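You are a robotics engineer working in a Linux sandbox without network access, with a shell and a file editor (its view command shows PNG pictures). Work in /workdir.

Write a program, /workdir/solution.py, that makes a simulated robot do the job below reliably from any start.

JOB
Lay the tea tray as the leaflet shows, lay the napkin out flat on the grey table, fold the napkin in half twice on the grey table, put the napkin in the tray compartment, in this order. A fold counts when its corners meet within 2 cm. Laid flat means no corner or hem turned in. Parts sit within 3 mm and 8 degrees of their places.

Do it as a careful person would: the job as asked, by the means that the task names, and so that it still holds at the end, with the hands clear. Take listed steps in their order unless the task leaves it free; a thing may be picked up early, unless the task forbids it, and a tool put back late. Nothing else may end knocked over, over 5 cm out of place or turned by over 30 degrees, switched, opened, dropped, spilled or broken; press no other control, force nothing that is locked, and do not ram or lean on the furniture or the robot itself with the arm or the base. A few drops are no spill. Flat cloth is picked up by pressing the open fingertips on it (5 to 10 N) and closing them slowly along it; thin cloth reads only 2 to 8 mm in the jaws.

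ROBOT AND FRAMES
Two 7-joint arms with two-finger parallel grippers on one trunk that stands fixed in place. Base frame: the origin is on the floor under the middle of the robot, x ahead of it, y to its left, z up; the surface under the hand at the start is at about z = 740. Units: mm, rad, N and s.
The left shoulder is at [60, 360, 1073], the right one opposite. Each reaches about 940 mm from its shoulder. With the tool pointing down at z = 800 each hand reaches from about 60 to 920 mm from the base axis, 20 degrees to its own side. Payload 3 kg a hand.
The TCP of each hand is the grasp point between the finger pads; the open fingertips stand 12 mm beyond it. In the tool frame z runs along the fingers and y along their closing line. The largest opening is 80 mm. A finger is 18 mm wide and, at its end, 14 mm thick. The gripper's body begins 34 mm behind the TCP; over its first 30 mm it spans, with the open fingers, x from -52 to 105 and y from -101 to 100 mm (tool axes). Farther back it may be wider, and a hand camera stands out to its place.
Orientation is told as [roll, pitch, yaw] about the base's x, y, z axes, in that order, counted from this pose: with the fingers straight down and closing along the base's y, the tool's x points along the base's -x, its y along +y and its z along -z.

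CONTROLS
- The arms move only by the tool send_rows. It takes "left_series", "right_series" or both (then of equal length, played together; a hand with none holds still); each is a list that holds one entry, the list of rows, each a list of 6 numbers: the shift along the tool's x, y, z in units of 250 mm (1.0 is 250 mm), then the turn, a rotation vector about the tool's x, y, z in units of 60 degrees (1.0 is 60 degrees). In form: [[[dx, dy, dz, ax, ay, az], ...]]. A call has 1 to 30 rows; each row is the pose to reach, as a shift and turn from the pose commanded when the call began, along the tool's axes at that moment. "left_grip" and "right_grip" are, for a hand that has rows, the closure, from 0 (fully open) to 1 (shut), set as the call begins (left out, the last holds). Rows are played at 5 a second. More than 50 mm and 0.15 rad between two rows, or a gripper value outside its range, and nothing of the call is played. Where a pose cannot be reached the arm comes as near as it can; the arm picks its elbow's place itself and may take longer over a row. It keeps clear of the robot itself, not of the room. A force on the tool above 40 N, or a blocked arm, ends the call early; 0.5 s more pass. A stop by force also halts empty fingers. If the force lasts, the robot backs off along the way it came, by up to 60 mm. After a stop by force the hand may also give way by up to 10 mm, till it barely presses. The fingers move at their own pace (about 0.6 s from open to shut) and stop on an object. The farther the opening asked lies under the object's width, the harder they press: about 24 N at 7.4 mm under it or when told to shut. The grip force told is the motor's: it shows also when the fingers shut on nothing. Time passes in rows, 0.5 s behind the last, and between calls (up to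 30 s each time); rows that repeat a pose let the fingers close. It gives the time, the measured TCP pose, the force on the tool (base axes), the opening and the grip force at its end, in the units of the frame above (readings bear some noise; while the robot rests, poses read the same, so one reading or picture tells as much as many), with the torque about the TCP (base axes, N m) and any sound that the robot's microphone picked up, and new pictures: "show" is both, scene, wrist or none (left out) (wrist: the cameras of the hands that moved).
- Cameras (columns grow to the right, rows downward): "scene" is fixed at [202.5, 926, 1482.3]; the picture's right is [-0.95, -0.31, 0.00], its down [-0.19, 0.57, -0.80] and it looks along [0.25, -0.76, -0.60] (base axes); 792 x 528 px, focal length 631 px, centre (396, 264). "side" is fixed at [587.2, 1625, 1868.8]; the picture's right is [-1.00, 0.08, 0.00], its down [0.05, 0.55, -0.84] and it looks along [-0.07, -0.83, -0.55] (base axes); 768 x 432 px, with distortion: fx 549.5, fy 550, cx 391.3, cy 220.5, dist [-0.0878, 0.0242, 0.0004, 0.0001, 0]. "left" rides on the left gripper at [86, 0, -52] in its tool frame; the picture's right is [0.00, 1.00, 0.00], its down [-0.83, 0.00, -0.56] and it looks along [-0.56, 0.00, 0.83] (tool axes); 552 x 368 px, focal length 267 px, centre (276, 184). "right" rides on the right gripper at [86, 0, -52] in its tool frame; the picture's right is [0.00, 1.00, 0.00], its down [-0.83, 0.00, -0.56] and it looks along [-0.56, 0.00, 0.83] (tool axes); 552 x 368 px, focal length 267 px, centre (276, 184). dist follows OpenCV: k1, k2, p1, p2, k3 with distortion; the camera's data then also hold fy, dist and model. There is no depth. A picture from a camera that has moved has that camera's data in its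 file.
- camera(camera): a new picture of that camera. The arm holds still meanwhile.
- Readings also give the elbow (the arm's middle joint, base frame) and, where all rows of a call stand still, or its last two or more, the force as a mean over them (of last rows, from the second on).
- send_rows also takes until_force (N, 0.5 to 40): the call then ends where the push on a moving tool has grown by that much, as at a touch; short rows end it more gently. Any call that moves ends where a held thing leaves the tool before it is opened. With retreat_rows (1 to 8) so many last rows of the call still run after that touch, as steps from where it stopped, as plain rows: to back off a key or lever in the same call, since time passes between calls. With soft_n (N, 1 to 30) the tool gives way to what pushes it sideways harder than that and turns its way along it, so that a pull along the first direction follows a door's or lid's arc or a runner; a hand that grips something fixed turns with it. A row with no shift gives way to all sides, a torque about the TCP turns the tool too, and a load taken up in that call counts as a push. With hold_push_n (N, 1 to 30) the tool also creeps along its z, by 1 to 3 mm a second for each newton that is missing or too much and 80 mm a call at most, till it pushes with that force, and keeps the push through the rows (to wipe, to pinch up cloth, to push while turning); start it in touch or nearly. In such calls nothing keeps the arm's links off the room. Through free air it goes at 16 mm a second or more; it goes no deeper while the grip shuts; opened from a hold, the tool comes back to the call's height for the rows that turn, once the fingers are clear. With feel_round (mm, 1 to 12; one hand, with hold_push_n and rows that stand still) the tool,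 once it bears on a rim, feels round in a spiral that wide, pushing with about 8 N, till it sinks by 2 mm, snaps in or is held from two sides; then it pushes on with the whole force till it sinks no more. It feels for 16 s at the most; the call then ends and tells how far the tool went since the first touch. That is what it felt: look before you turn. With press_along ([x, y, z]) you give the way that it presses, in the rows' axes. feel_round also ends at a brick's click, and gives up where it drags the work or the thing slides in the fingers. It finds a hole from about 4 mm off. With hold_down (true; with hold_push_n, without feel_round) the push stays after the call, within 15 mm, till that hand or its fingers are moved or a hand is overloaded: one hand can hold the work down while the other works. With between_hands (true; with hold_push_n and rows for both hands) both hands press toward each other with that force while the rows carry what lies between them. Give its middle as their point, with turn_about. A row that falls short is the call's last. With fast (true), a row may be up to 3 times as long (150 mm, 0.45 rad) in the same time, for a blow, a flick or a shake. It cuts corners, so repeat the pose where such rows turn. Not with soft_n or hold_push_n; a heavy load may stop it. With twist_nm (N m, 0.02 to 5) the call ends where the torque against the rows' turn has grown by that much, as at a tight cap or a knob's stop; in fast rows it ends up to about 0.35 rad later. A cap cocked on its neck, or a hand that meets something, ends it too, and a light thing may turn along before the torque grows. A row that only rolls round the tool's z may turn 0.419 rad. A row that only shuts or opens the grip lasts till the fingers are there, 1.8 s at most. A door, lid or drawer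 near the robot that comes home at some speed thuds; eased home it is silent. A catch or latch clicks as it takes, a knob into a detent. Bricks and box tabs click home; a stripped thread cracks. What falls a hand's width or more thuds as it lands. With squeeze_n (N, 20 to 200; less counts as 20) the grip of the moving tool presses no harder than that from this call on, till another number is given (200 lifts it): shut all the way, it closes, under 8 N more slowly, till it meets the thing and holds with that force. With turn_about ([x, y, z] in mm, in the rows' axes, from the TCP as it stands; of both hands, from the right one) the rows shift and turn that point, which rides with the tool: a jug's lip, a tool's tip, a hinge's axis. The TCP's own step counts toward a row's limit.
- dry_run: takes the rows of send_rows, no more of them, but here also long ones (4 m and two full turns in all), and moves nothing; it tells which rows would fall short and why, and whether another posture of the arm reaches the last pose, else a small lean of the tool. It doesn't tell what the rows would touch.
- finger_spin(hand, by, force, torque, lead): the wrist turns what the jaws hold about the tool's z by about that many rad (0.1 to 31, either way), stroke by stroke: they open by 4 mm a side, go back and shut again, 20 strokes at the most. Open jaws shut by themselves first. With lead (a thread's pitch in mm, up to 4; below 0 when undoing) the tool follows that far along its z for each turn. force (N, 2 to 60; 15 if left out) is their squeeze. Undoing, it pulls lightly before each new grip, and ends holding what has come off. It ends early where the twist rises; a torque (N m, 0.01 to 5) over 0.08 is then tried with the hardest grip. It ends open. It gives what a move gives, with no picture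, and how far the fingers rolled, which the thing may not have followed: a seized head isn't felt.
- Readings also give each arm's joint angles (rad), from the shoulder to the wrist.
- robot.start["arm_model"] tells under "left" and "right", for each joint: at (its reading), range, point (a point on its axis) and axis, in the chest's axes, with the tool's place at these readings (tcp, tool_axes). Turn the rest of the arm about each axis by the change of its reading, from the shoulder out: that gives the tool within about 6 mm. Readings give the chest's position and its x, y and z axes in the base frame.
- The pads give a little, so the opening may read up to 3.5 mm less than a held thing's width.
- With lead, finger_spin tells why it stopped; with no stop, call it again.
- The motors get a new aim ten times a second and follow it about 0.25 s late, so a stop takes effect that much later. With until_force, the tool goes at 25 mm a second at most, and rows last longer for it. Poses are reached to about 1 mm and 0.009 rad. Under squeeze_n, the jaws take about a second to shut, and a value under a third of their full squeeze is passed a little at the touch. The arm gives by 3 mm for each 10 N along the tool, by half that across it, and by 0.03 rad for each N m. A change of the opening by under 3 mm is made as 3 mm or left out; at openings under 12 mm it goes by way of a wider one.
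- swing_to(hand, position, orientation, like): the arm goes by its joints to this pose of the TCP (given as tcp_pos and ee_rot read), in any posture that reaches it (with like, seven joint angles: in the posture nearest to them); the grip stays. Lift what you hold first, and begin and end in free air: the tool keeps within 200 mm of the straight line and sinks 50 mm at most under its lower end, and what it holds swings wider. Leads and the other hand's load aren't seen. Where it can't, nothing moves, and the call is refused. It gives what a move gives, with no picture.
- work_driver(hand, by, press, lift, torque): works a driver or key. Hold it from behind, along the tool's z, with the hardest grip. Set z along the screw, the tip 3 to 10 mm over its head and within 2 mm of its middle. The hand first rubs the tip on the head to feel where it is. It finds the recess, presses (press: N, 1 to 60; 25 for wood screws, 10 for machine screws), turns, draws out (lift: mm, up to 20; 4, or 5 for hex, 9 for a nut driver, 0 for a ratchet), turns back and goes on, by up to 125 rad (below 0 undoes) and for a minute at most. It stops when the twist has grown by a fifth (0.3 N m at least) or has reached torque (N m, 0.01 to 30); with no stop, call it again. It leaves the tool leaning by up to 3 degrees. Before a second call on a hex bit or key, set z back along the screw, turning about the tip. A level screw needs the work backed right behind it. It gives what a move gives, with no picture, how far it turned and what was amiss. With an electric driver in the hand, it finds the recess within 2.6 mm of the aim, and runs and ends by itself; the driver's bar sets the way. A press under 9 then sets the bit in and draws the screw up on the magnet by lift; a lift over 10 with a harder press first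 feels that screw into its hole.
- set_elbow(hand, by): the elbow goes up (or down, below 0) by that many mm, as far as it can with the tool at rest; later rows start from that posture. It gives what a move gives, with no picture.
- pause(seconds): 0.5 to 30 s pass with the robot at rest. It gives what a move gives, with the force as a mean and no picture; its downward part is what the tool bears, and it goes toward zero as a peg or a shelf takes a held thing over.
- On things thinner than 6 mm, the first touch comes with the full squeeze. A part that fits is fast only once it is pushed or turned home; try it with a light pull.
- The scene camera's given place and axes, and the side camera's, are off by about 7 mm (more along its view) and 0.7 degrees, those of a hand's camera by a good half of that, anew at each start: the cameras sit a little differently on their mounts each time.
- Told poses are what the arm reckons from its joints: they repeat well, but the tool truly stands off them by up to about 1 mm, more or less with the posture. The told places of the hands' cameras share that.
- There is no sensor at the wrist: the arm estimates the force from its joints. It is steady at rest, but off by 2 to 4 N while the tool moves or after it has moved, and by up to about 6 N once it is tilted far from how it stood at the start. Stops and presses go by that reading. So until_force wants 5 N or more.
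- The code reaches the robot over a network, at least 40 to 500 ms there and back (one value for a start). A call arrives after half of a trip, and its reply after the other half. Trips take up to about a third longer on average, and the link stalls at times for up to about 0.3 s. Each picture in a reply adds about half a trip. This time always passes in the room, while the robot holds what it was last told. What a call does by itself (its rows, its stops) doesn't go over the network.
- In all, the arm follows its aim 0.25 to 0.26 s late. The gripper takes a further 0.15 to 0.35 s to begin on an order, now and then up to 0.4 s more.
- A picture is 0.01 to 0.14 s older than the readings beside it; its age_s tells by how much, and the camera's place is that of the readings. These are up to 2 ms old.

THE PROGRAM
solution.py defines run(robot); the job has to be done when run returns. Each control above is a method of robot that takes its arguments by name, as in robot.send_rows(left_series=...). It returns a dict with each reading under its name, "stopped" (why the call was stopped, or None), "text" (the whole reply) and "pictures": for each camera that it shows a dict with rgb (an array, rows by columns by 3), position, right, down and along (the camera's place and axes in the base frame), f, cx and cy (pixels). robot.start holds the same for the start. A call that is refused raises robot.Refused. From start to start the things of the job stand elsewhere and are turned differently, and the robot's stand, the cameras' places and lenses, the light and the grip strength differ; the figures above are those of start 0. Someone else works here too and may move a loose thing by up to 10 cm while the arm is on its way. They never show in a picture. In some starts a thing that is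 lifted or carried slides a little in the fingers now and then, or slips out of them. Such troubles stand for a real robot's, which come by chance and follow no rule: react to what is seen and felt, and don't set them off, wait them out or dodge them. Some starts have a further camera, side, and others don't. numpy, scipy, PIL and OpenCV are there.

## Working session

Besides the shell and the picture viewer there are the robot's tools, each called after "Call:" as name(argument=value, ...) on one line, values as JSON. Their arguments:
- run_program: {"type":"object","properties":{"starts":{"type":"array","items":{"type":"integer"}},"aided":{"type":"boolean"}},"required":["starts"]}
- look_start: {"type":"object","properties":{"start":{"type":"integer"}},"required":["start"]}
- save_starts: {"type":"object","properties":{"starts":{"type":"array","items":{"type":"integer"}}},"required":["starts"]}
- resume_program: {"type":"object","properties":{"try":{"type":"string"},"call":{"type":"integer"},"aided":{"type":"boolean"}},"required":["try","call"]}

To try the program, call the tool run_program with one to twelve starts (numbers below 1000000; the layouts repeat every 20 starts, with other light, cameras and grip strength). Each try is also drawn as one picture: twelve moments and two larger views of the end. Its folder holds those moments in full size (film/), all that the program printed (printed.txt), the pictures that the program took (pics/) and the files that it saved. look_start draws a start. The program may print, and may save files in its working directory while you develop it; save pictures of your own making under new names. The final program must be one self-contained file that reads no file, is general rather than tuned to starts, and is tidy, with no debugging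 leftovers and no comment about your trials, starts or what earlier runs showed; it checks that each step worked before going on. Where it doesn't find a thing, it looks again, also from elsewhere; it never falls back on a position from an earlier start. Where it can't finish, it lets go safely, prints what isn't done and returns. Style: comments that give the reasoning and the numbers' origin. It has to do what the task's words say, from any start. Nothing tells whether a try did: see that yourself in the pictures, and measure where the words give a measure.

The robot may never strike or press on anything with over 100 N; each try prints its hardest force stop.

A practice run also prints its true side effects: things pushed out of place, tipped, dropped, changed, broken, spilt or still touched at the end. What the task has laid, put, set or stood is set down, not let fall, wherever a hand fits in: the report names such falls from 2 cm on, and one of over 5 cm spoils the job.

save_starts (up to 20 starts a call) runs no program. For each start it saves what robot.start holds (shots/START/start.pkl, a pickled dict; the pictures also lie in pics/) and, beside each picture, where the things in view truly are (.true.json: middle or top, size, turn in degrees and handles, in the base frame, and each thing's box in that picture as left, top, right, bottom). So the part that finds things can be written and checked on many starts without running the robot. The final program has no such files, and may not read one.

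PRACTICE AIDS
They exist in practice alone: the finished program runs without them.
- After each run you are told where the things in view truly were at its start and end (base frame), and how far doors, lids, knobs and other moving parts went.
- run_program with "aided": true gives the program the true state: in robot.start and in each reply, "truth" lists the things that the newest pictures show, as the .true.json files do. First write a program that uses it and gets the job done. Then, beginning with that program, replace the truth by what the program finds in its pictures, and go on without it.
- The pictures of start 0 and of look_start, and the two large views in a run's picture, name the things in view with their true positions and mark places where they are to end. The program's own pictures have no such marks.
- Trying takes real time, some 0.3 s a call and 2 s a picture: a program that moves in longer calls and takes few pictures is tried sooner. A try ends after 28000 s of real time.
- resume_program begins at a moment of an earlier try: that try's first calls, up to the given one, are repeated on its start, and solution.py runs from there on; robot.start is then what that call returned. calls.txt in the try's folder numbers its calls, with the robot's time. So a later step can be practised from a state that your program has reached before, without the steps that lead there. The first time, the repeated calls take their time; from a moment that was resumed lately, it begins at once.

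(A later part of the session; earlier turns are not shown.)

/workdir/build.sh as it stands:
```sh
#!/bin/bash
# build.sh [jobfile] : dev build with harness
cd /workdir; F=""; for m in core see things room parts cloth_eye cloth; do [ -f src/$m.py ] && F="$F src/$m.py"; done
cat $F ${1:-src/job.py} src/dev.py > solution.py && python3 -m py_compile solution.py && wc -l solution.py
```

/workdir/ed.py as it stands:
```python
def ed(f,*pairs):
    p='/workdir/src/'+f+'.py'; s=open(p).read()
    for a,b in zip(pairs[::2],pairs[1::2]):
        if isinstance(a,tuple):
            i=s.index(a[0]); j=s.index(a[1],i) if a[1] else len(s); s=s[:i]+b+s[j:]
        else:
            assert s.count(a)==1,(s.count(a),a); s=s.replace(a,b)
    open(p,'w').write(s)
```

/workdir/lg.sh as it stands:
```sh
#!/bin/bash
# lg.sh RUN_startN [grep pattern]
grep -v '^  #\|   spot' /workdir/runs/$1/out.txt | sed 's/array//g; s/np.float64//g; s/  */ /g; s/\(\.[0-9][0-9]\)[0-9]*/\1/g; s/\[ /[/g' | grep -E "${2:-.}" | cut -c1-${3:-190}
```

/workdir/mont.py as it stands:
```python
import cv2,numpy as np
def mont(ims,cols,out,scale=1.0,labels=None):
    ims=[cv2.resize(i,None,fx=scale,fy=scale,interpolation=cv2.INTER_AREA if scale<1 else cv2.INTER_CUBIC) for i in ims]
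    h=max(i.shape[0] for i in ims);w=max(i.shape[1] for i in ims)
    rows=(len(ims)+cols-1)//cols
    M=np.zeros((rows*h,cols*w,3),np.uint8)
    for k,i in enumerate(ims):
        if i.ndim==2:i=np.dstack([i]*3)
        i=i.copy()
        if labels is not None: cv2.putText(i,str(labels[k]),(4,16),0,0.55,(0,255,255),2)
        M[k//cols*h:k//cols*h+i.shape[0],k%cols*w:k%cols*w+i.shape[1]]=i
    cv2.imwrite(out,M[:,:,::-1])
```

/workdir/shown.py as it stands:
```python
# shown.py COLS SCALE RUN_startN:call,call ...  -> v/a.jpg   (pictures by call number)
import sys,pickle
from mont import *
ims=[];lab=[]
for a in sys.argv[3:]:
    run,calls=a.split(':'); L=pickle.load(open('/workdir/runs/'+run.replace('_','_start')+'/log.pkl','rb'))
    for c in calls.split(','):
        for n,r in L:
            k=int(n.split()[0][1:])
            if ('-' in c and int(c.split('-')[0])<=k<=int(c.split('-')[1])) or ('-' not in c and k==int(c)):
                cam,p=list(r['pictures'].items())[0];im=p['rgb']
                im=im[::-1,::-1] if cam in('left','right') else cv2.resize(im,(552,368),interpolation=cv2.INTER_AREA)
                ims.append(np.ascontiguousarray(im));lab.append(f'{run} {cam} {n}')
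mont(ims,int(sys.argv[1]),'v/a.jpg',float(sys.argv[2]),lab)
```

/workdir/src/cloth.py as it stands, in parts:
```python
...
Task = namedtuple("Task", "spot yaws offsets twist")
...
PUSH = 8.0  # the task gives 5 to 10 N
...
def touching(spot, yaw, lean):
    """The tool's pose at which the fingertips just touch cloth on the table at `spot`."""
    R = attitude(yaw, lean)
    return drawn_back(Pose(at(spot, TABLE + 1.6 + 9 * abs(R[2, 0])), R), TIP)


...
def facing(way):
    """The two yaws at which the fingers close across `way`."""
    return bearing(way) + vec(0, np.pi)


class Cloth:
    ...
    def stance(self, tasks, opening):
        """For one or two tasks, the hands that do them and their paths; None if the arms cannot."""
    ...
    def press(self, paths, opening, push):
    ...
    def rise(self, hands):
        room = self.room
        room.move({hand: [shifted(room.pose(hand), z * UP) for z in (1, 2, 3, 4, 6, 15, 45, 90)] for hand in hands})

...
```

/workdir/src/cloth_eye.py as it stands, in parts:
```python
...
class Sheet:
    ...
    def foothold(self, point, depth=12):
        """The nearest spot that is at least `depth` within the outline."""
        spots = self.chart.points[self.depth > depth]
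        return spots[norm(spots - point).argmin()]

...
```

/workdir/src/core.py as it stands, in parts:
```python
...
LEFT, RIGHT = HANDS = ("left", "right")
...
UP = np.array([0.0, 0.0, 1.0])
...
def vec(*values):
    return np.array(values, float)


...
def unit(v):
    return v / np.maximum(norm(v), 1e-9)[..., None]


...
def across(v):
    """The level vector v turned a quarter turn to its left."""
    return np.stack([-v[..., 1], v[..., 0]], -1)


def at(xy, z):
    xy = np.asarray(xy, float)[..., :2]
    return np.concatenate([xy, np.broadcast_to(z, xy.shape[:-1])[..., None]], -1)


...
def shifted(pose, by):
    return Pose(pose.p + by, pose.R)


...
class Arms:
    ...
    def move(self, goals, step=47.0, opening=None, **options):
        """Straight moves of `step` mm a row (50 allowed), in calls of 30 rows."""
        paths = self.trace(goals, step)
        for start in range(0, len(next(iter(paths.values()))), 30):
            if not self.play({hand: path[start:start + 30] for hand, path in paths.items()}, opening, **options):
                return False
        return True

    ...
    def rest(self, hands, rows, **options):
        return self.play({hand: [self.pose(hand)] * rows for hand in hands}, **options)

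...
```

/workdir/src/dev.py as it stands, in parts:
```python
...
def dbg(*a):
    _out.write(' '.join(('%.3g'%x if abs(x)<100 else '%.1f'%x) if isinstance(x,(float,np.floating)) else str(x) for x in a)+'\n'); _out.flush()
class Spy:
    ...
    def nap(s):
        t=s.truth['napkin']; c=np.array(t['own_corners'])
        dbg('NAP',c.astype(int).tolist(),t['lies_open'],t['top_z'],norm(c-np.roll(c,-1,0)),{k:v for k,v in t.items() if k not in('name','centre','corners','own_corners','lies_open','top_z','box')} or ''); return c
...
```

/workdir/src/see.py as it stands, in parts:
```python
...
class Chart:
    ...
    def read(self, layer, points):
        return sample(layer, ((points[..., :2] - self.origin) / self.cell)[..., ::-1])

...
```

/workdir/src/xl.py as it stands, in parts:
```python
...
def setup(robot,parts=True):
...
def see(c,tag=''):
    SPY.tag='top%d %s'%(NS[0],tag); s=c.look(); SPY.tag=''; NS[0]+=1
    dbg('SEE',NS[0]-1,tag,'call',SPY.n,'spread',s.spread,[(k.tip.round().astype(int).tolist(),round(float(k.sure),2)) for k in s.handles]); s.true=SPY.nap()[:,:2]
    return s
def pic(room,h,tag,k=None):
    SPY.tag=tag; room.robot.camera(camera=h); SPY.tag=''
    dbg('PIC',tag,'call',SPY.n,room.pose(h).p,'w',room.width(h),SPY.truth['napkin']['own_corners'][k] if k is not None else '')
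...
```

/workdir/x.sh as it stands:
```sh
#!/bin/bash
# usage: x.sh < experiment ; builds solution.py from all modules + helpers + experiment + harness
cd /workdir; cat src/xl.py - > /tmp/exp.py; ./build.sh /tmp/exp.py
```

View /workdir/v/a.jpg

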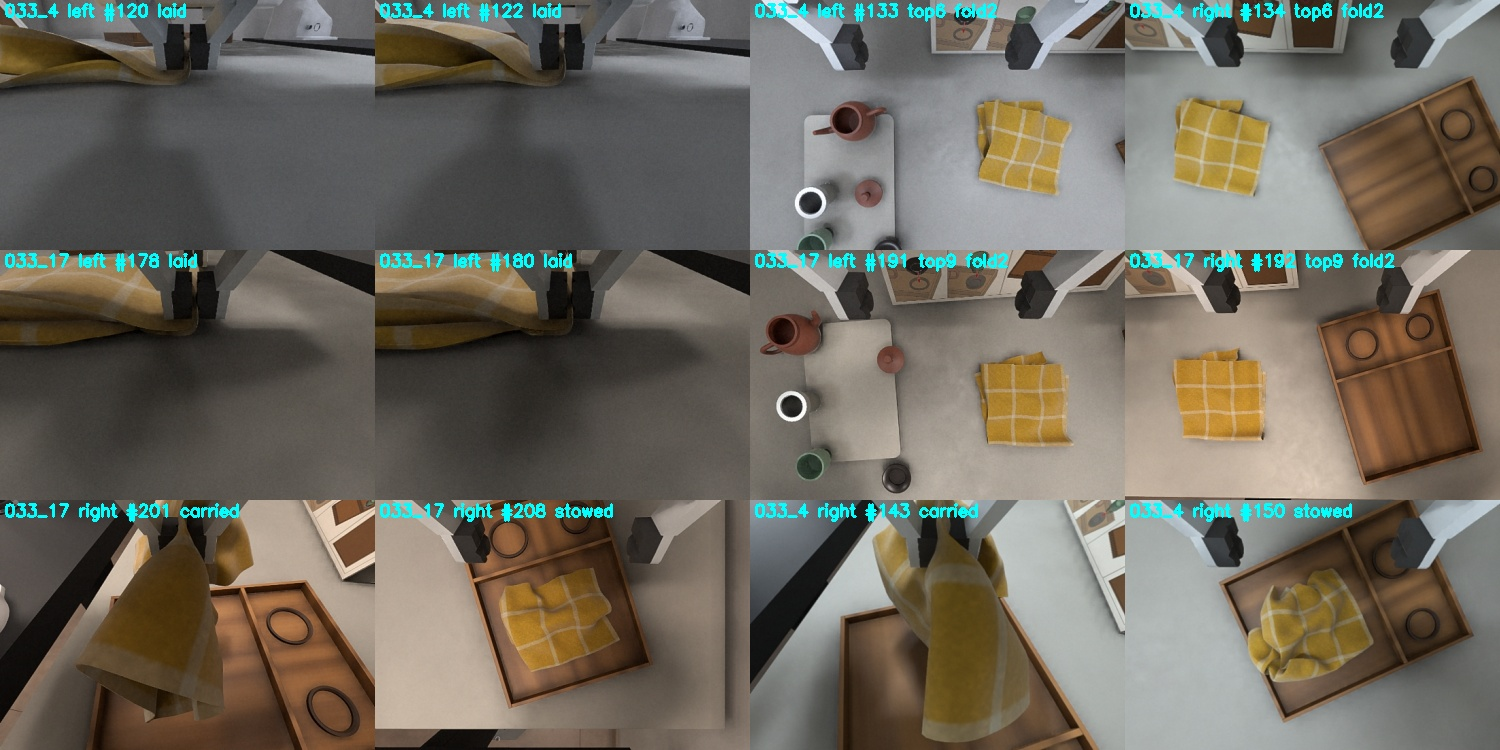

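```bash
cd /workdir; for s in 2 4 17 14; do echo "== $s"; sed -n '/SEE .* fold1/,$p' runs/033_start$s/out.txt | grep -A1 -E "_grip': 1.0" | sed 's/send_rows {[^}]*}//' | cut -c1-190; done
```

```text
== 2
  #214   L[555.9,168.2,756.6][0.0,-0.5,-1.68] w4.6 F[1.29,0.36,8.88] R[540.0,31.1,754.5][-0.0,-0.0,1.46] w8.7 F[-0.02,-0.27,8.09] t376.9   rt561 
  #215 send_rows   L[475.8,175.6,758.4][0.0,-0.5,-1.68] w1.9 F[1.2,0.1,0.3] R[460.1,37.7,754.7][0.0,0.0,1.46] w8.7 F[0.0,0.7,2.8] t383.4   rt586 
--
  #237   R[547.3,106.9,756.1][-0.01,-0.0,1.58] w2.7 F[-0.82,-0.15,7.68] t426.5   rt685 
  #238 send_rows   R[569.9,-265.7,922.5][0.0,0.0,1.48] w2.7 F[0.0,1.7,-0.9] t431.6   rt704 
== 4
  #118   L[534.8,189.5,756.7][0.0,-0.5,-1.68] w2.5 F[-1.06,-0.2,9.39] R[520.8,56.2,754.7][-0.0,-0.0,1.47] w7.9 F[-0.37,-2.94,8.03] t229.3   rt360 
  #119 send_rows   L[455.7,197.4,759.3][0.0,-0.5,-1.66] w2.9 F[0.8,-2.1,4.7] R[441.4,62.7,754.5][-0.0,0.0,1.47] w7.9 F[-0.8,0.8,3.1] t235.7   rt390 
--
  #141   R[525.4,125.9,757.2][0.0,0.0,1.48] w3.6 F[-1.77,-0.44,8.78] t279.8   rt487 
  #142 send_rows   R[462.4,-217.8,923.5][0.0,0.0,1.74] w3.2 F[-2.4,1.1,-1.0] t284.9   rt510 
== 17
  #176   L[453.8,80.1,755.3][0.01,-0.25,-1.56] w2.0 F[2.42,-1.87,8.77] R[455.6,-59.9,755.6][0.0,-0.25,1.58] w1.8 F[-2.06,-4.44,7.3] t333.4   rt498 
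  #177 send_rows   L[376.7,79.6,759.2][-0.0,-0.26,-1.56] w2.6 F[5.5,-0.3,7.6] R[376.1,-61.6,756.9][0.0,-0.25,1.58] w1.8 F[-0.3,0.3,1.2] t339.9   rt524 
--
  #199   R[452.6,15.9,755.8][-0.0,-0.0,1.63] w6.2 F[-0.2,-2.57,7.97] t386.2   rt626 
  #200 send_rows   R[418.8,-353.4,924.5][0.0,0.0,1.75] w4.0 F[-0.2,-0.8,-1.1] t391.6   rt651 
== 14
  #369   L[540.3,210.1,756.3][-0.0,0.5,1.57] w2.5 F[1.37,-0.37,9.67] R[540.1,69.2,756.5][-0.0,-0.25,1.56] w8.1 F[1.19,3.08,8.51] t633.6   rt897 
  #370 send_rows   L[461.7,211.4,757.5][-0.0,0.5,1.56] w2.5 F[2.8,-0.4,2.2] R[460.2,67.6,756.1][0.0,-0.26,1.57] w7.9 F[1.3,2.9,3.3] t640.0   rt934 
--
  #392   L[537.7,146.4,755.2][0.0,0.0,-1.33] w4.2 F[0.59,-0.28,8.42] t678.8   rt1037 
  #393 send_rows   L[425.1,-212.0,923.6][-0.0,-0.0,-1.1] w4.2 F[-0.5,2.1,-1.5] t683.9   rt1065 
```

```bash
cd /workdir; ls -d runs/02[0-3]*; tail -22 runs/022_start3/out.txt | cut -c1-230
```

```text
runs/020_start3
runs/021_start3
runs/022_start3
runs/023_start2
  #10 camera {'camera': 'left'}    rt19 
  #11 camera {'camera': 'right'}    rt20 
  #12 send_rows {'left_grip': 1.0, 'right_grip': 1.0, 'hold_push_n': 8}  L[454.8,145.9,754.1][0.0,0.0,-1.57] w2.7 F[-0.89,2.91,7.03] R[455.4,24.1,753.8][-0.0,-0.0,1.56] w2.3 F[0.56,-0.85,8.55] t131.1   rt33 
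  #13 camera {'camera': 'left'}    rt34 
  #14 camera {'camera': 'right'}    rt36 
NAP [[320, 170, 741], [599, 164, 741], [595, 184, 752], [311, 165, 741]] 0.44 762.0 [279.1  23.2 284.8  10.3] 
  #15 send_rows   L[454.7,146.6,921.4][-0.0,-0.0,-1.57] w2.7 F[-1.0,0.0,1.3] R[455.3,24.4,920.0][0.0,0.0,1.57] w2.3 F[0.4,0.0,0.9] t134.2   rt51 
  #16 camera {'camera': 'left'}    rt52 
NAP [[451, 178, 784], [463, 165, 771], [477, 173, 762], [459, 162, 762]] 0.06 924.0 [22.  18.5 21.1 28.4] 
  #17 send_rows   L[565.4,147.2,921.2][-0.0,-0.0,-1.57] w2.7 F[-1.0,-0.5,1.2] R[565.3,24.0,920.2][0.0,0.0,1.57] w2.3 F[-0.4,1.1,-0.8] t136.4   rt61 
  #18 camera {'camera': 'right'}    rt62 
  #19 camera {'camera': 'scene'}    rt64 
NAP [[555, 179, 784], [571, 165, 771], [585, 173, 762], [567, 162, 762]] 0.06 924.0 [24.9 18.5 21.1 30.3] 
  #20 send_rows   L[375.5,147.1,759.1][-0.0,-0.0,-1.57] w2.7 F[-0.4,0.2,3.5] R[375.5,24.9,756.7][0.0,0.0,1.57] w2.3 F[0.3,0.5,1.2] t140.2   rt81 
  #21 camera {'camera': 'left'}    rt82 
NAP [[483, 176, 741], [523, 162, 743], [521, 179, 750], [517, 155, 740]] 0.26 765.0 [42.4 18.5 26.3 40. ] 
  #22 send_rows {'left_grip': 0.5, 'right_grip': 0.5}  L[375.1,147.8,758.3][-0.0,-0.0,-1.57] w39.5 F[-1.82,1.18,2.9] R[375.4,25.1,756.8][0.0,0.0,1.57] w40.3 F[0.5,-0.47,0.7] t141.9   rt88 
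  #23 send_rows   L[375.7,148.1,818.2][-0.0,-0.0,-1.57] w39.5 F[1.0,-0.4,0.6] R[376.2,24.5,816.3][0.0,0.0,1.57] w40.3 F[0.4,-1.3,-0.3] t142.9   rt92 
  #24 send_rows   L[449.7,199.2,950.7][0.01,0.0,-1.0] w39.5 F[-2.1,0.6,1.0] R[447.8,-299.8,980.5][-0.0,-0.0,1.5] w40.3 F[0.1,-0.6,0.1] t145.3   rt93 
  #25 send_rows {'left_grip': 0.0}  L[490.8,99.1,908.7][-0.0,0.6,-0.0] w79.4 F[-0.5,0.7,0.2] t147.9   rt97 
  #26 camera {'camera': 'left'}    rt97 
NAP [[484, 176, 741], [525, 163, 743], [523, 180, 750], [518, 155, 740]] 0.26 769.0 [43.1 18.5 27.4 40. ] 
```

```bash
cd /workdir; cat >> src/xl.py <<'E'
def fold_x(c,sheet,side,depths=(13,13),bias=0,opening=44,lay=((0,155),(-120,155),(-50,115),(78,4)),pics=True):
    room=c.room
    a,b,cc,d=np.roll([k.tip for k in sheet.handles],-side,0)
    line=unit(cc+d-a-b); lead=across(line)
    spots=[sheet.foothold(m-bias*lead,dp) for m,dp in zip(((a+b)/2,(cc+d)/2),depths)]
    offsets=vec(*(at(ah*lead,h) for ah,h in ((0,0),(0,45),*lay)))
    paths=c.stance([Task(s,facing(line),offsets,0.) for s in spots],opening)
    c.press(paths,opening,PUSH)
    if pics: [pic(room,h,'pressed') for h in HANDS]
    room.rest(paths,2,opening=0,hold_push_n=PUSH)
    room.move({h:p[1] for h,p in paths.items()},step=15)
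    if pics: [pic(room,h,'up45') for h in HANDS]
    room.move({h:p[2] for h,p in paths.items()},step=20)
    if pics: [pic(room,h,'hang') for h in HANDS]; SPY.nap()
    room.move({h:p[3:] for h,p in paths.items()},step=20)
    if pics: [pic(room,h,'laid') for h in HANDS]; SPY.nap()
    room.rest(paths,2,opening=40); c.rise(paths)
E
./x.sh <<'E'
def run(robot):
    room,c=setup(robot); s=see(c,'a')
    fold_x(c,s,2,(28,10),bias=8); s=see(c,'fold2')
E
python3 mock.py 033_4 100
```

```text
1807 solution.py
calls 21 time 5 ok
numpy/lib/_nanfunctions_impl.py:1406: RuntimeWarning: All-NaN slice encountered
  return _nanquantile_unchecked(
```

Call:
resume_program(try="033_start4", call=109, aided=true)

```text
start 4: the program ran to its end; ended at 276 s after 39 calls; force stops 0; side effects: none; picture: runs/034_start4/film.png
truly, at the start (base frame, mm): tea tray middle [487.0, -267.0, 752.0], turned -155.0 degrees; clay teapot middle [574.0, 445.0, 779.0], turned -70.0 degrees; tea infuser middle [434.0, 510.0, 773.0], turned -89.0 degrees; teapot lid middle [435.0, 426.0, 763.0], turned -89.0 degrees; cup saucer middle [319.0, 388.0, 756.0], turned 29.0 degrees; tea cup middle [351.0, 514.0, 769.0], turned -89.0 degrees; napkin middle [508.0, 66.0, 761.0], its own corners [[414.0, 42.0, 741.0], [453.0, 141.0, 741.0], [524.0, 125.0, 743.0], [541.0, -47.0, 741.0]], 28% lying open; grey table top [585.0, 58.0, 740.0], turned 90.0 degrees; tray compartment top [464.0, -217.0, 748.0], turned -155.0 degrees; leaflet middle [809.0, 93.0, 873.0], turned -90.0 degrees
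truly, at the end (base frame, mm): tea tray middle [487.0, -267.0, 752.0], turned -155.0 degrees; clay teapot middle [574.0, 445.0, 779.0], turned -70.0 degrees; tea infuser middle [434.0, 510.0, 773.0], turned -89.0 degrees; teapot lid middle [435.0, 426.0, 763.0], turned -89.0 degrees; cup saucer middle [319.0, 388.0, 756.0], turned 29.0 degrees; tea cup middle [351.0, 514.0, 769.0], turned -89.0 degrees; napkin middle [547.0, 144.0, 749.0], its own corners [[551.0, 37.0, 741.0], [547.0, 82.0, 741.0], [663.0, 163.0, 741.0], [582.0, 37.0, 741.0]], 31% lying open; grey table top [585.0, 58.0, 740.0], turned 90.0 degrees; tray compartment top [464.0, -217.0, 748.0], turned -155.0 degrees; leaflet middle [809.0, 93.0, 873.0], turned -90.0 degrees; white parts board middle [449.0, 469.0, 744.0], turned -89.0 degrees
```

```bash
cd /workdir; ./lg.sh 034_start4 "NAP|PIC" 120; python3 shown.py 4 0.68 034_4:12-32
```

```text
NAP [[351, 63, 741], [358, 72, 741], [681, 31, 741], [673, 30, 741]] 0.5 755.0 [11.4 325.6 8.1 323.7] 
PIC pressed call 16 [539. 192.4 756.5] w 43.9 
PIC pressed call 17 [526.1 69.5 754.3] w 43.9 
PIC up45 call 20 [537.5 192.1 797.9] w 1.4 
PIC up45 call 21 [525. 68. 793.3] w 1.8 
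PIC hang call 23 [538.4 192.8 910.9] w 1.4 
PIC hang call 24 [525.3 69.1 908.6] w 1.8 
NAP [[484, 46, 741], [473, 82, 741], [614, 136, 741], [530, 50, 760]] 0.16 910.0 [37.6 151. 121.7 49.9] 
PIC laid call 26 [461.3 201.2 761.4] w 1.4 
PIC laid call 27 [449.5 77. 757.5] w 1.8 
NAP [[550, 40, 741], [545, 84, 741], [656, 170, 741], [581, 42, 741]] 0.29 774.0 [44.3 140.4 148.4 31.1] 
NAP [[551, 37, 741], [547, 82, 741], [663, 163, 741], [582, 37, 741]] 0.31 769.0 [45.2 141.5 149.8 31. ] 
```

View /workdir/v/a.jpg

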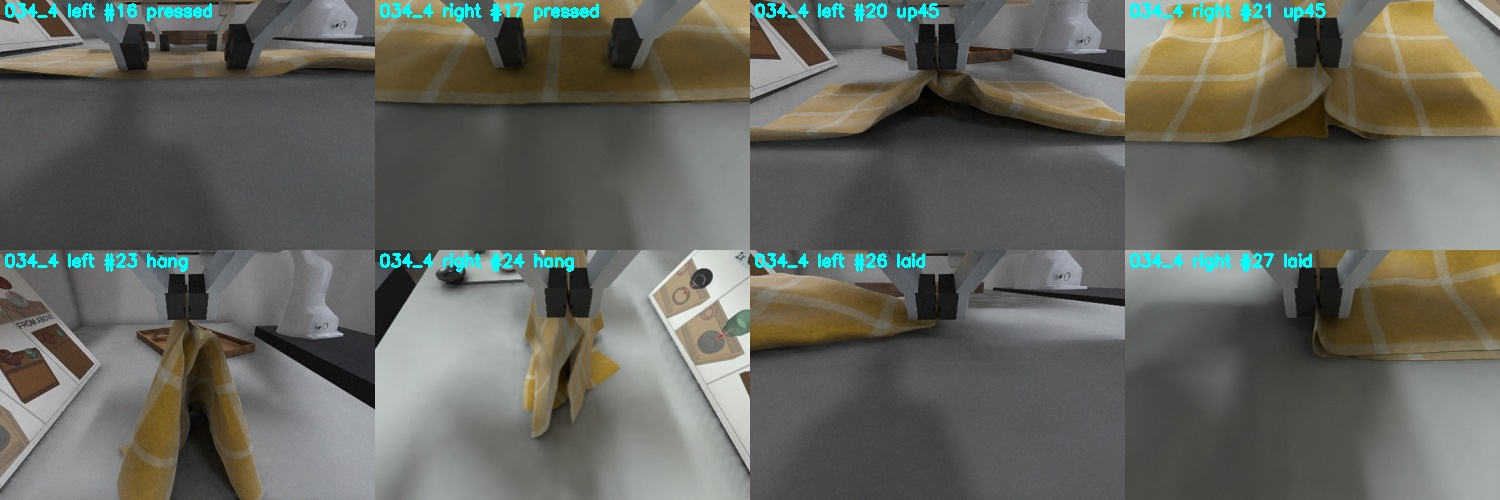

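```bash
cd /workdir; cat >> src/xl.py <<'E'
def variant():
    if 'm_start' in os.getcwd(): return 0
    k=int(open('/workdir/v/variant').read()); open('/workdir/v/variant','w').write(str(k+1)); dbg('VARIANT',k); return k
E
echo 'echo 0 > /workdir/v/variant; chmod 666 /workdir/v/variant' >> x.sh
./x.sh <<'E'
def run(robot):
    room,c=setup(robot); v=variant()
    opening,push,end=[(44,8,3),(80,8,0),(60,10,0)][v]
    paths={RIGHT:[touching(vec(526,66),1.47,vec(0,0))]}
    c.press(paths,opening,push)
    room.rest(paths,2,opening=14,hold_push_n=push); pic(room,RIGHT,'half')
    room.rest(paths,2,opening=end,hold_push_n=push); pic(room,RIGHT,'shut')
    for z in (15,60):
        room.move({RIGHT:shifted(paths[RIGHT][0],z*UP)},step=8); pic(room,RIGHT,'up%d'%z)
    dbg('GF',room.reading['right_grip_force'])
E
python3 mock.py 033_4 100
```

```text
1817 solution.py
calls 10 time 3 ok
```

Call:
resume_program(try="033_start4", call=109, aided=true)

```text
start 4: the program ran to its end; ended at 230 s after 14 calls; force stops 0; side effects: te napkin is still touched; picture: runs/035_start4/film.png
truly, at the start (base frame, mm): tea tray middle [487.0, -267.0, 752.0], turned -155.0 degrees; clay teapot middle [574.0, 445.0, 779.0], turned -70.0 degrees; tea infuser middle [434.0, 510.0, 773.0], turned -89.0 degrees; teapot lid middle [435.0, 426.0, 763.0], turned -89.0 degrees; cup saucer middle [319.0, 388.0, 756.0], turned 29.0 degrees; tea cup middle [351.0, 514.0, 769.0], turned -89.0 degrees; napkin middle [508.0, 66.0, 761.0], its own corners [[414.0, 42.0, 741.0], [453.0, 141.0, 741.0], [524.0, 125.0, 743.0], [541.0, -47.0, 741.0]], 28% lying open; grey table top [585.0, 58.0, 740.0], turned 90.0 degrees; tray compartment top [464.0, -217.0, 748.0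], turned -155.0 degrees; leaflet middle [809.0, 93.0, 873.0], turned -90.0 degrees
truly, at the end (base frame, mm): tea tray middle [487.0, -267.0, 752.0], turned -155.0 degrees; clay teapot middle [574.0, 445.0, 779.0], turned -70.0 degrees; tea infuser middle [434.0, 510.0, 773.0], turned -89.0 degrees; teapot lid middle [435.0, 426.0, 763.0], turned -89.0 degrees; cup saucer middle [319.0, 388.0, 756.0], turned 29.0 degrees; tea cup middle [351.0, 514.0, 769.0], turned -89.0 degrees; napkin middle [521.0, 103.0, 751.0], its own corners [[395.0, 11.0, 741.0], [373.0, 45.0, 741.0], [669.0, 18.0, 741.0], [617.0, 4.0, 741.0]], 46% lying open; grey table top [585.0, 58.0, 740.0], turned 90.0 degrees; tray compartment top [464.0, -217.0, 748.0], turned -155.0 degrees; leaflet middle [809.0, 93.0, 873.0], turned -90.0 degrees; white parts board middle [449.0, 469.0, 744.0], turned -89.0 degrees
```

Call:
resume_program(try="033_start4", call=109, aided=true)

```text
start 4: the program ran to its end; ended at 230 s after 14 calls; force stops 0; side effects: te napkin is still touched; picture: runs/036_start4/film.png
truly, at the start (base frame, mm): tea tray middle [487.0, -267.0, 752.0], turned -155.0 degrees; clay teapot middle [574.0, 445.0, 779.0], turned -70.0 degrees; tea infuser middle [434.0, 510.0, 773.0], turned -89.0 degrees; teapot lid middle [435.0, 426.0, 763.0], turned -89.0 degrees; cup saucer middle [319.0, 388.0, 756.0], turned 29.0 degrees; tea cup middle [351.0, 514.0, 769.0], turned -89.0 degrees; napkin middle [508.0, 66.0, 761.0], its own corners [[414.0, 42.0, 741.0], [453.0, 141.0, 741.0], [524.0, 125.0, 743.0], [541.0, -47.0, 741.0]], 28% lying open; grey table top [585.0, 58.0, 740.0], turned 90.0 degrees; tray compartment top [464.0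, -217.0, 748.0], turned -155.0 degrees; leaflet middle [809.0, 93.0, 873.0], turned -90.0 degrees
truly, at the end (base frame, mm): tea tray middle [487.0, -267.0, 752.0], turned -155.0 degrees; clay teapot middle [574.0, 445.0, 779.0], turned -70.0 degrees; tea infuser middle [434.0, 510.0, 773.0], turned -89.0 degrees; teapot lid middle [435.0, 426.0, 763.0], turned -89.0 degrees; cup saucer middle [319.0, 388.0, 756.0], turned 29.0 degrees; tea cup middle [351.0, 514.0, 769.0], turned -89.0 degrees; napkin middle [526.0, 105.0, 763.0], its own corners [[425.0, 21.0, 741.0], [430.0, 31.0, 741.0], [616.0, 5.0, 741.0], [599.0, 6.0, 741.0]], 36% lying open; grey table top [585.0, 58.0, 740.0], turned 90.0 degrees; tray compartment top [464.0, -217.0, 748.0], turned -155.0 degrees; leaflet middle [809.0, 93.0, 873.0], turned -90.0 degrees; white parts board middle [449.0, 469.0, 744.0], turned -89.0 degrees
```

Call:
resume_program(try="033_start4", call=109, aided=true)

```text
start 4: the program ran to its end; ended at 231 s after 14 calls; force stops 0; side effects: te napkin is still touched; picture: runs/037_start4/film.png
truly, at the start (base frame, mm): tea tray middle [487.0, -267.0, 752.0], turned -155.0 degrees; clay teapot middle [574.0, 445.0, 779.0], turned -70.0 degrees; tea infuser middle [434.0, 510.0, 773.0], turned -89.0 degrees; teapot lid middle [435.0, 426.0, 763.0], turned -89.0 degrees; cup saucer middle [319.0, 388.0, 756.0], turned 29.0 degrees; tea cup middle [351.0, 514.0, 769.0], turned -89.0 degrees; napkin middle [508.0, 66.0, 761.0], its own corners [[414.0, 42.0, 741.0], [453.0, 141.0, 741.0], [524.0, 125.0, 743.0], [541.0, -47.0, 741.0]], 28% lying open; grey table top [585.0, 58.0, 740.0], turned 90.0 degrees; tray compartment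 top [464.0, -217.0, 748.0], turned -155.0 degrees; leaflet middle [809.0, 93.0, 873.0], turned -90.0 degrees
truly, at the end (base frame, mm): tea tray middle [487.0, -267.0, 752.0], turned -155.0 degrees; clay teapot middle [574.0, 445.0, 779.0], turned -70.0 degrees; tea infuser middle [434.0, 510.0, 773.0], turned -89.0 degrees; teapot lid middle [435.0, 426.0, 763.0], turned -89.0 degrees; cup saucer middle [319.0, 388.0, 756.0], turned 29.0 degrees; tea cup middle [351.0, 514.0, 769.0], turned -89.0 degrees; napkin middle [527.0, 105.0, 758.0], its own corners [[403.0, 24.0, 741.0], [406.0, 35.0, 741.0], [642.0, 10.0, 741.0], [625.0, 8.0, 742.0]], 40% lying open; grey table top [585.0, 58.0, 740.0], turned 90.0 degrees; tray compartment top [464.0, -217.0, 748.0], turned -155.0 degrees; leaflet middle [809.0, 93.0, 873.0], turned -90.0 degrees; white parts board middle [449.0, 469.0, 744.0], turned -89.0 degrees
```

```bash
cd /workdir; for r in 035 036 037; do ./lg.sh ${r}_start4 "VARI|PIC|GF|Error" 120; done; python3 shown.py 4 0.68 035_4:0-32 036_4:0-32 037_4:0-32
```

```text
VARIANT 0
PIC half call 8 [527.2 67.1 754.5] w 12.2 
PIC shut call 10 [527.3 66.9 754.5] w 3.6 
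PIC up15 call 12 [525.4 64.4 764.8] w 2.9 
PIC up60 call 14 [525.4 65.7 813.6] w 2.9 
GF 0.5
VARIANT 1
PIC half call 8 [527.1 66.5 754.5] w 12.2 
PIC shut call 10 [526.8 66.7 754.5] w 2.9 
PIC up15 call 12 [524.8 64.6 764.8] w 2.9 
PIC up60 call 14 [526.7 66.1 813.7] w 2.9 
GF 44.9
VARIANT 2
PIC half call 8 [526.5 67.2 754.3] w 12.6 
PIC shut call 10 [526.6 67.4 754.8] w 9.4 
PIC up15 call 12 [525. 65.2 762.9] w 6.8 
PIC up60 call 14 [526.1 65.7 814.3] w 6.8 
GF 32.5
```

View /workdir/v/a.jpg

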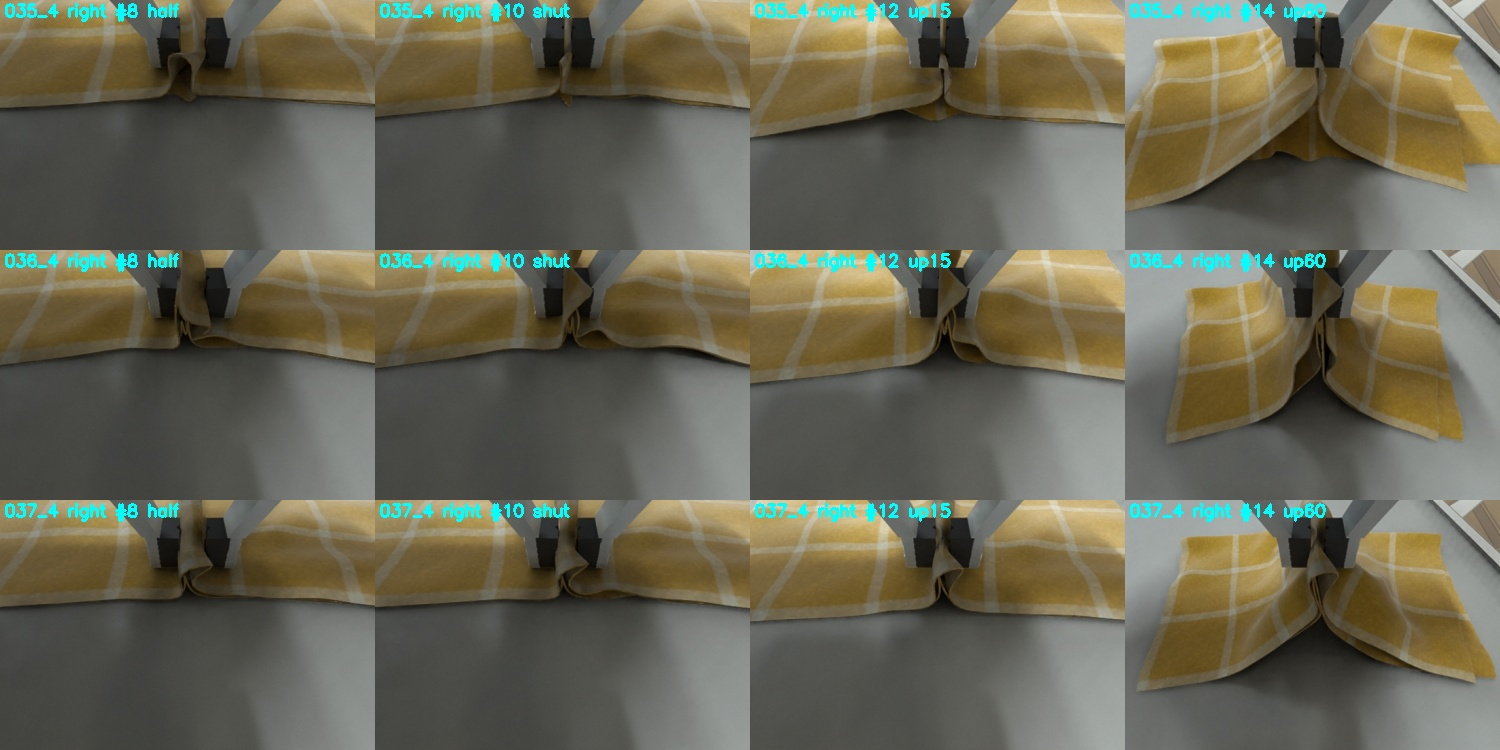

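```bash
cd /workdir
python3 - <<'E'
from ed import ed
ed('xl',"    if pics: [pic(room,h,'pressed') for h in HANDS]\n","",
"    room.rest(paths,2,opening=40); c.rise(paths)\n","""    room.rest(paths,2,opening=14)
    room.move({h:[shifted(p[-1],at(lead*a,z)) for a,z in ((10,8),(45,12),(45,90))] for h,p in paths.items()},step=10)
""")
E
./x.sh <<'E'
def run(robot):
    room,c=setup(robot); s=see(c,'a')
    fold_x(c,s,2,(22,12),bias=0,opening=64,lay=((0,150),(-140,150),(-60,115),(20,65),(70,4))); s=see(c,'fold2')
E
python3 mock.py 033_4 100 2>&1 | tail -1
```

```text
1810 solution.py
calls 21 time 4 ok
```

Call:
resume_program(try="033_start4", call=109, aided=true)

```text
start 4: the program ran to its end; ended at 280 s after 37 calls; force stops 0; side effects: none; picture: runs/038_start4/film.png
truly, at the start (base frame, mm): tea tray middle [487.0, -267.0, 752.0], turned -155.0 degrees; clay teapot middle [574.0, 445.0, 779.0], turned -70.0 degrees; tea infuser middle [434.0, 510.0, 773.0], turned -89.0 degrees; teapot lid middle [435.0, 426.0, 763.0], turned -89.0 degrees; cup saucer middle [319.0, 388.0, 756.0], turned 29.0 degrees; tea cup middle [351.0, 514.0, 769.0], turned -89.0 degrees; napkin middle [508.0, 66.0, 761.0], its own corners [[414.0, 42.0, 741.0], [453.0, 141.0, 741.0], [524.0, 125.0, 743.0], [541.0, -47.0, 741.0]], 28% lying open; grey table top [585.0, 58.0, 740.0], turned 90.0 degrees; tray compartment top [464.0, -217.0, 748.0], turned -155.0 degrees; leaflet middle [809.0, 93.0, 873.0], turned -90.0 degrees
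truly, at the end (base frame, mm): tea tray middle [487.0, -267.0, 752.0], turned -155.0 degrees; clay teapot middle [574.0, 445.0, 779.0], turned -70.0 degrees; tea infuser middle [434.0, 510.0, 773.0], turned -89.0 degrees; teapot lid middle [435.0, 426.0, 763.0], turned -89.0 degrees; cup saucer middle [319.0, 388.0, 756.0], turned 29.0 degrees; tea cup middle [351.0, 514.0, 769.0], turned -89.0 degrees; napkin middle [514.0, 121.0, 743.0], its own corners [[570.0, 32.0, 741.0], [579.0, 44.0, 741.0], [611.0, 54.0, 741.0], [582.0, 39.0, 741.0]], 27% lying open; grey table top [585.0, 58.0, 740.0], turned 90.0 degrees; tray compartment top [464.0, -217.0, 748.0], turned -155.0 degrees; leaflet middle [809.0, 93.0, 873.0], turned -90.0 degrees; white parts board middle [449.0, 469.0, 744.0], turned -89.0 degrees
```

```bash
cd /workdir; ./lg.sh 038_start4 "NAP|PIC" 120; python3 shown.py 4 0.68 038_4:12-32,35-38
```

```text
NAP [[351, 63, 741], [358, 72, 741], [681, 31, 741], [673, 30, 741]] 0.5 755.0 [11.4 325.6 8.1 323.7] 
PIC up45 call 18 [534. 190.7 797.8] w 2.5 
PIC up45 call 19 [519.1 62.7 794. ] w 2.9 
PIC hang call 21 [534.2 191. 906.7] w 2.5 
PIC hang call 22 [519. 63.1 903.6] w 2.9 
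NAP [[509, 44, 755], [519, 50, 756], [554, 66, 741], [531, 48, 755]] 0.06 917.0 [11.7 41.3 32.4 22.4] 
PIC laid call 24 [464.3 197.8 760.6] w 2.5 
PIC laid call 25 [448.8 71.5 758.8] w 3.2 
NAP [[570, 32, 741], [579, 44, 741], [611, 54, 741], [581, 39, 741]] 0.24 772.0 [15. 33.5 33.5 13. ] 
NAP [[570, 32, 741], [579, 44, 741], [611, 54, 741], [582, 39, 741]] 0.27 770.0 [15. 33.5 32.6 13.9] 
```

View /workdir/v/a.jpg

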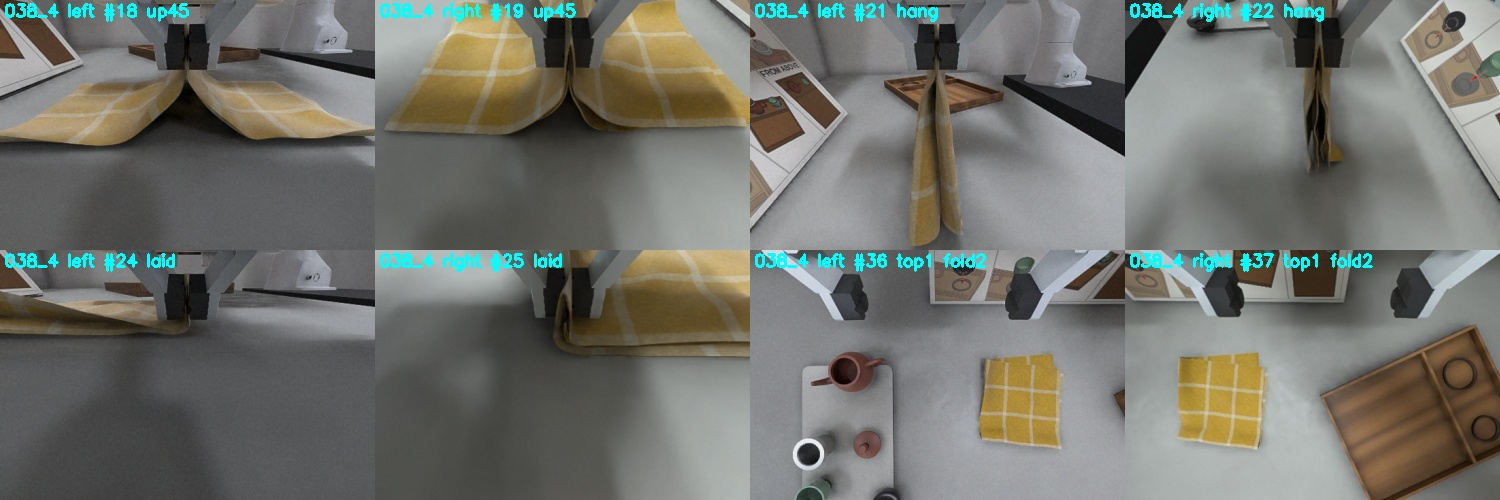

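```bash
cd /workdir; grep -E "hold_push" runs/038_start4/out.txt | cut -c1-200; cat >> src/xl.py <<'E'
def fold_paths(c,sheet,side,depths,opening,lay,bias=0):
    a,b,cc,d=np.roll([k.tip for k in sheet.handles],-side,0)
    line=unit(cc+d-a-b); lead=across(line)
    spots=[sheet.foothold(m-bias*lead,dp) for m,dp in zip(((a+b)/2,(cc+d)/2),depths)]
    offsets=vec(*(at(ah*lead,h) for ah,h in ((0,0),(0,45),*lay)))
    return c.stance([Task(s,facing(line),offsets,0.) for s in spots],opening),lead
LAY2=((0,150),(-140,150),(-60,115),(20,65),(70,4))
E
./x.sh <<'E'
def run(robot):
    room,c=setup(robot); s=see(c,'a'); v=variant()
    push=[8,15][v]
    paths,lead=fold_paths(c,s,2,(22,12),64,LAY2)
    c.press(paths,64,push)
    for o in (0,64,0,64,0):
        room.rest(paths,2 if o==0 else 6,opening=o,hold_push_n=push); pic(room,RIGHT,'o%d'%o); SPY.nap(); dbg('TQ',room.reading['right_torque'],room.reading['left_torque'])
E
python3 mock.py 033_4 100 2>&1 | tail -1
```

```text
  #15 send_rows {'hold_push_n': 8.0}  L[534.3,191.0,756.7][0.0,-0.5,-1.68] w63.7 F[-1.96,-1.02,9.24] R[519.2,65.1,754.4][0.0,-0.0,1.46] w63.7 F[-0.9,-1.58,7.44] t235.4   rt34 
  #16 send_rows {'right_grip': 1.0, 'left_grip': 1.0, 'hold_push_n': 8.0}  L[535.2,190.5,756.6][-0.0,-0.5,-1.68] w2.5 F[-2.61,-1.84,9.94] R[519.0,66.3,754.4][0.0,0.0,1.46] w2.9 F[-0.93,0.85,7.85] t241
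1821 solution.py
calls 14 time 4 ok
```

Call:
resume_program(try="033_start4", call=109, aided=true)

```text
start 4: the program ran to its end; ended at 263 s after 25 calls; force stops 0; side effects: te napkin is still touched; picture: runs/039_start4/film.png
truly, at the start (base frame, mm): tea tray middle [487.0, -267.0, 752.0], turned -155.0 degrees; clay teapot middle [574.0, 445.0, 779.0], turned -70.0 degrees; tea infuser middle [434.0, 510.0, 773.0], turned -89.0 degrees; teapot lid middle [435.0, 426.0, 763.0], turned -89.0 degrees; cup saucer middle [319.0, 388.0, 756.0], turned 29.0 degrees; tea cup middle [351.0, 514.0, 769.0], turned -89.0 degrees; napkin middle [508.0, 66.0, 761.0], its own corners [[414.0, 42.0, 741.0], [453.0, 141.0, 741.0], [524.0, 125.0, 743.0], [541.0, -47.0, 741.0]], 28% lying open; grey table top [585.0, 58.0, 740.0], turned 90.0 degrees; tray compartment top [464.0, -217.0, 748.0], turned -155.0 degrees; leaflet middle [809.0, 93.0, 873.0], turned -90.0 degrees
truly, at the end (base frame, mm): tea tray middle [487.0, -267.0, 752.0], turned -155.0 degrees; clay teapot middle [574.0, 445.0, 779.0], turned -70.0 degrees; tea infuser middle [434.0, 510.0, 773.0], turned -89.0 degrees; teapot lid middle [435.0, 426.0, 763.0], turned -89.0 degrees; cup saucer middle [319.0, 388.0, 756.0], turned 29.0 degrees; tea cup middle [351.0, 514.0, 769.0], turned -89.0 degrees; napkin middle [522.0, 120.0, 743.0], its own corners [[386.0, 45.0, 741.0], [386.0, 56.0, 741.0], [653.0, 36.0, 741.0], [647.0, 37.0, 742.0]], 42% lying open; grey table top [585.0, 58.0, 740.0], turned 90.0 degrees; tray compartment top [464.0, -217.0, 748.0], turned -155.0 degrees; leaflet middle [809.0, 93.0, 873.0], turned -90.0 degrees; white parts board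 middle [449.0, 469.0, 744.0], turned -89.0 degrees
```

Call:
resume_program(try="033_start4", call=109, aided=true)

```text
start 4: the program ran to its end; ended at 263 s after 25 calls; force stops 0; side effects: te napkin is still touched; picture: runs/040_start4/film.png
truly, at the start (base frame, mm): tea tray middle [487.0, -267.0, 752.0], turned -155.0 degrees; clay teapot middle [574.0, 445.0, 779.0], turned -70.0 degrees; tea infuser middle [434.0, 510.0, 773.0], turned -89.0 degrees; teapot lid middle [435.0, 426.0, 763.0], turned -89.0 degrees; cup saucer middle [319.0, 388.0, 756.0], turned 29.0 degrees; tea cup middle [351.0, 514.0, 769.0], turned -89.0 degrees; napkin middle [508.0, 66.0, 761.0], its own corners [[414.0, 42.0, 741.0], [453.0, 141.0, 741.0], [524.0, 125.0, 743.0], [541.0, -47.0, 741.0]], 28% lying open; grey table top [585.0, 58.0, 740.0], turned 90.0 degrees; tray compartment top [464.0, -217.0, 748.0], turned -155.0 degrees; leaflet middle [809.0, 93.0, 873.0], turned -90.0 degrees
truly, at the end (base frame, mm): tea tray middle [487.0, -267.0, 752.0], turned -155.0 degrees; clay teapot middle [574.0, 445.0, 779.0], turned -70.0 degrees; tea infuser middle [434.0, 510.0, 773.0], turned -89.0 degrees; teapot lid middle [435.0, 426.0, 763.0], turned -89.0 degrees; cup saucer middle [319.0, 388.0, 756.0], turned 29.0 degrees; tea cup middle [351.0, 514.0, 769.0], turned -89.0 degrees; napkin middle [527.0, 120.0, 743.0], its own corners [[382.0, 55.0, 741.0], [396.0, 56.0, 741.0], [664.0, 34.0, 741.0], [644.0, 29.0, 741.0]], 43% lying open; grey table top [585.0, 58.0, 740.0], turned 90.0 degrees; tray compartment top [464.0, -217.0, 748.0], turned -155.0 degrees; leaflet middle [809.0, 93.0, 873.0], turned -90.0 degrees;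 white parts board middle [449.0, 469.0, 744.0], turned -89.0 degrees
```

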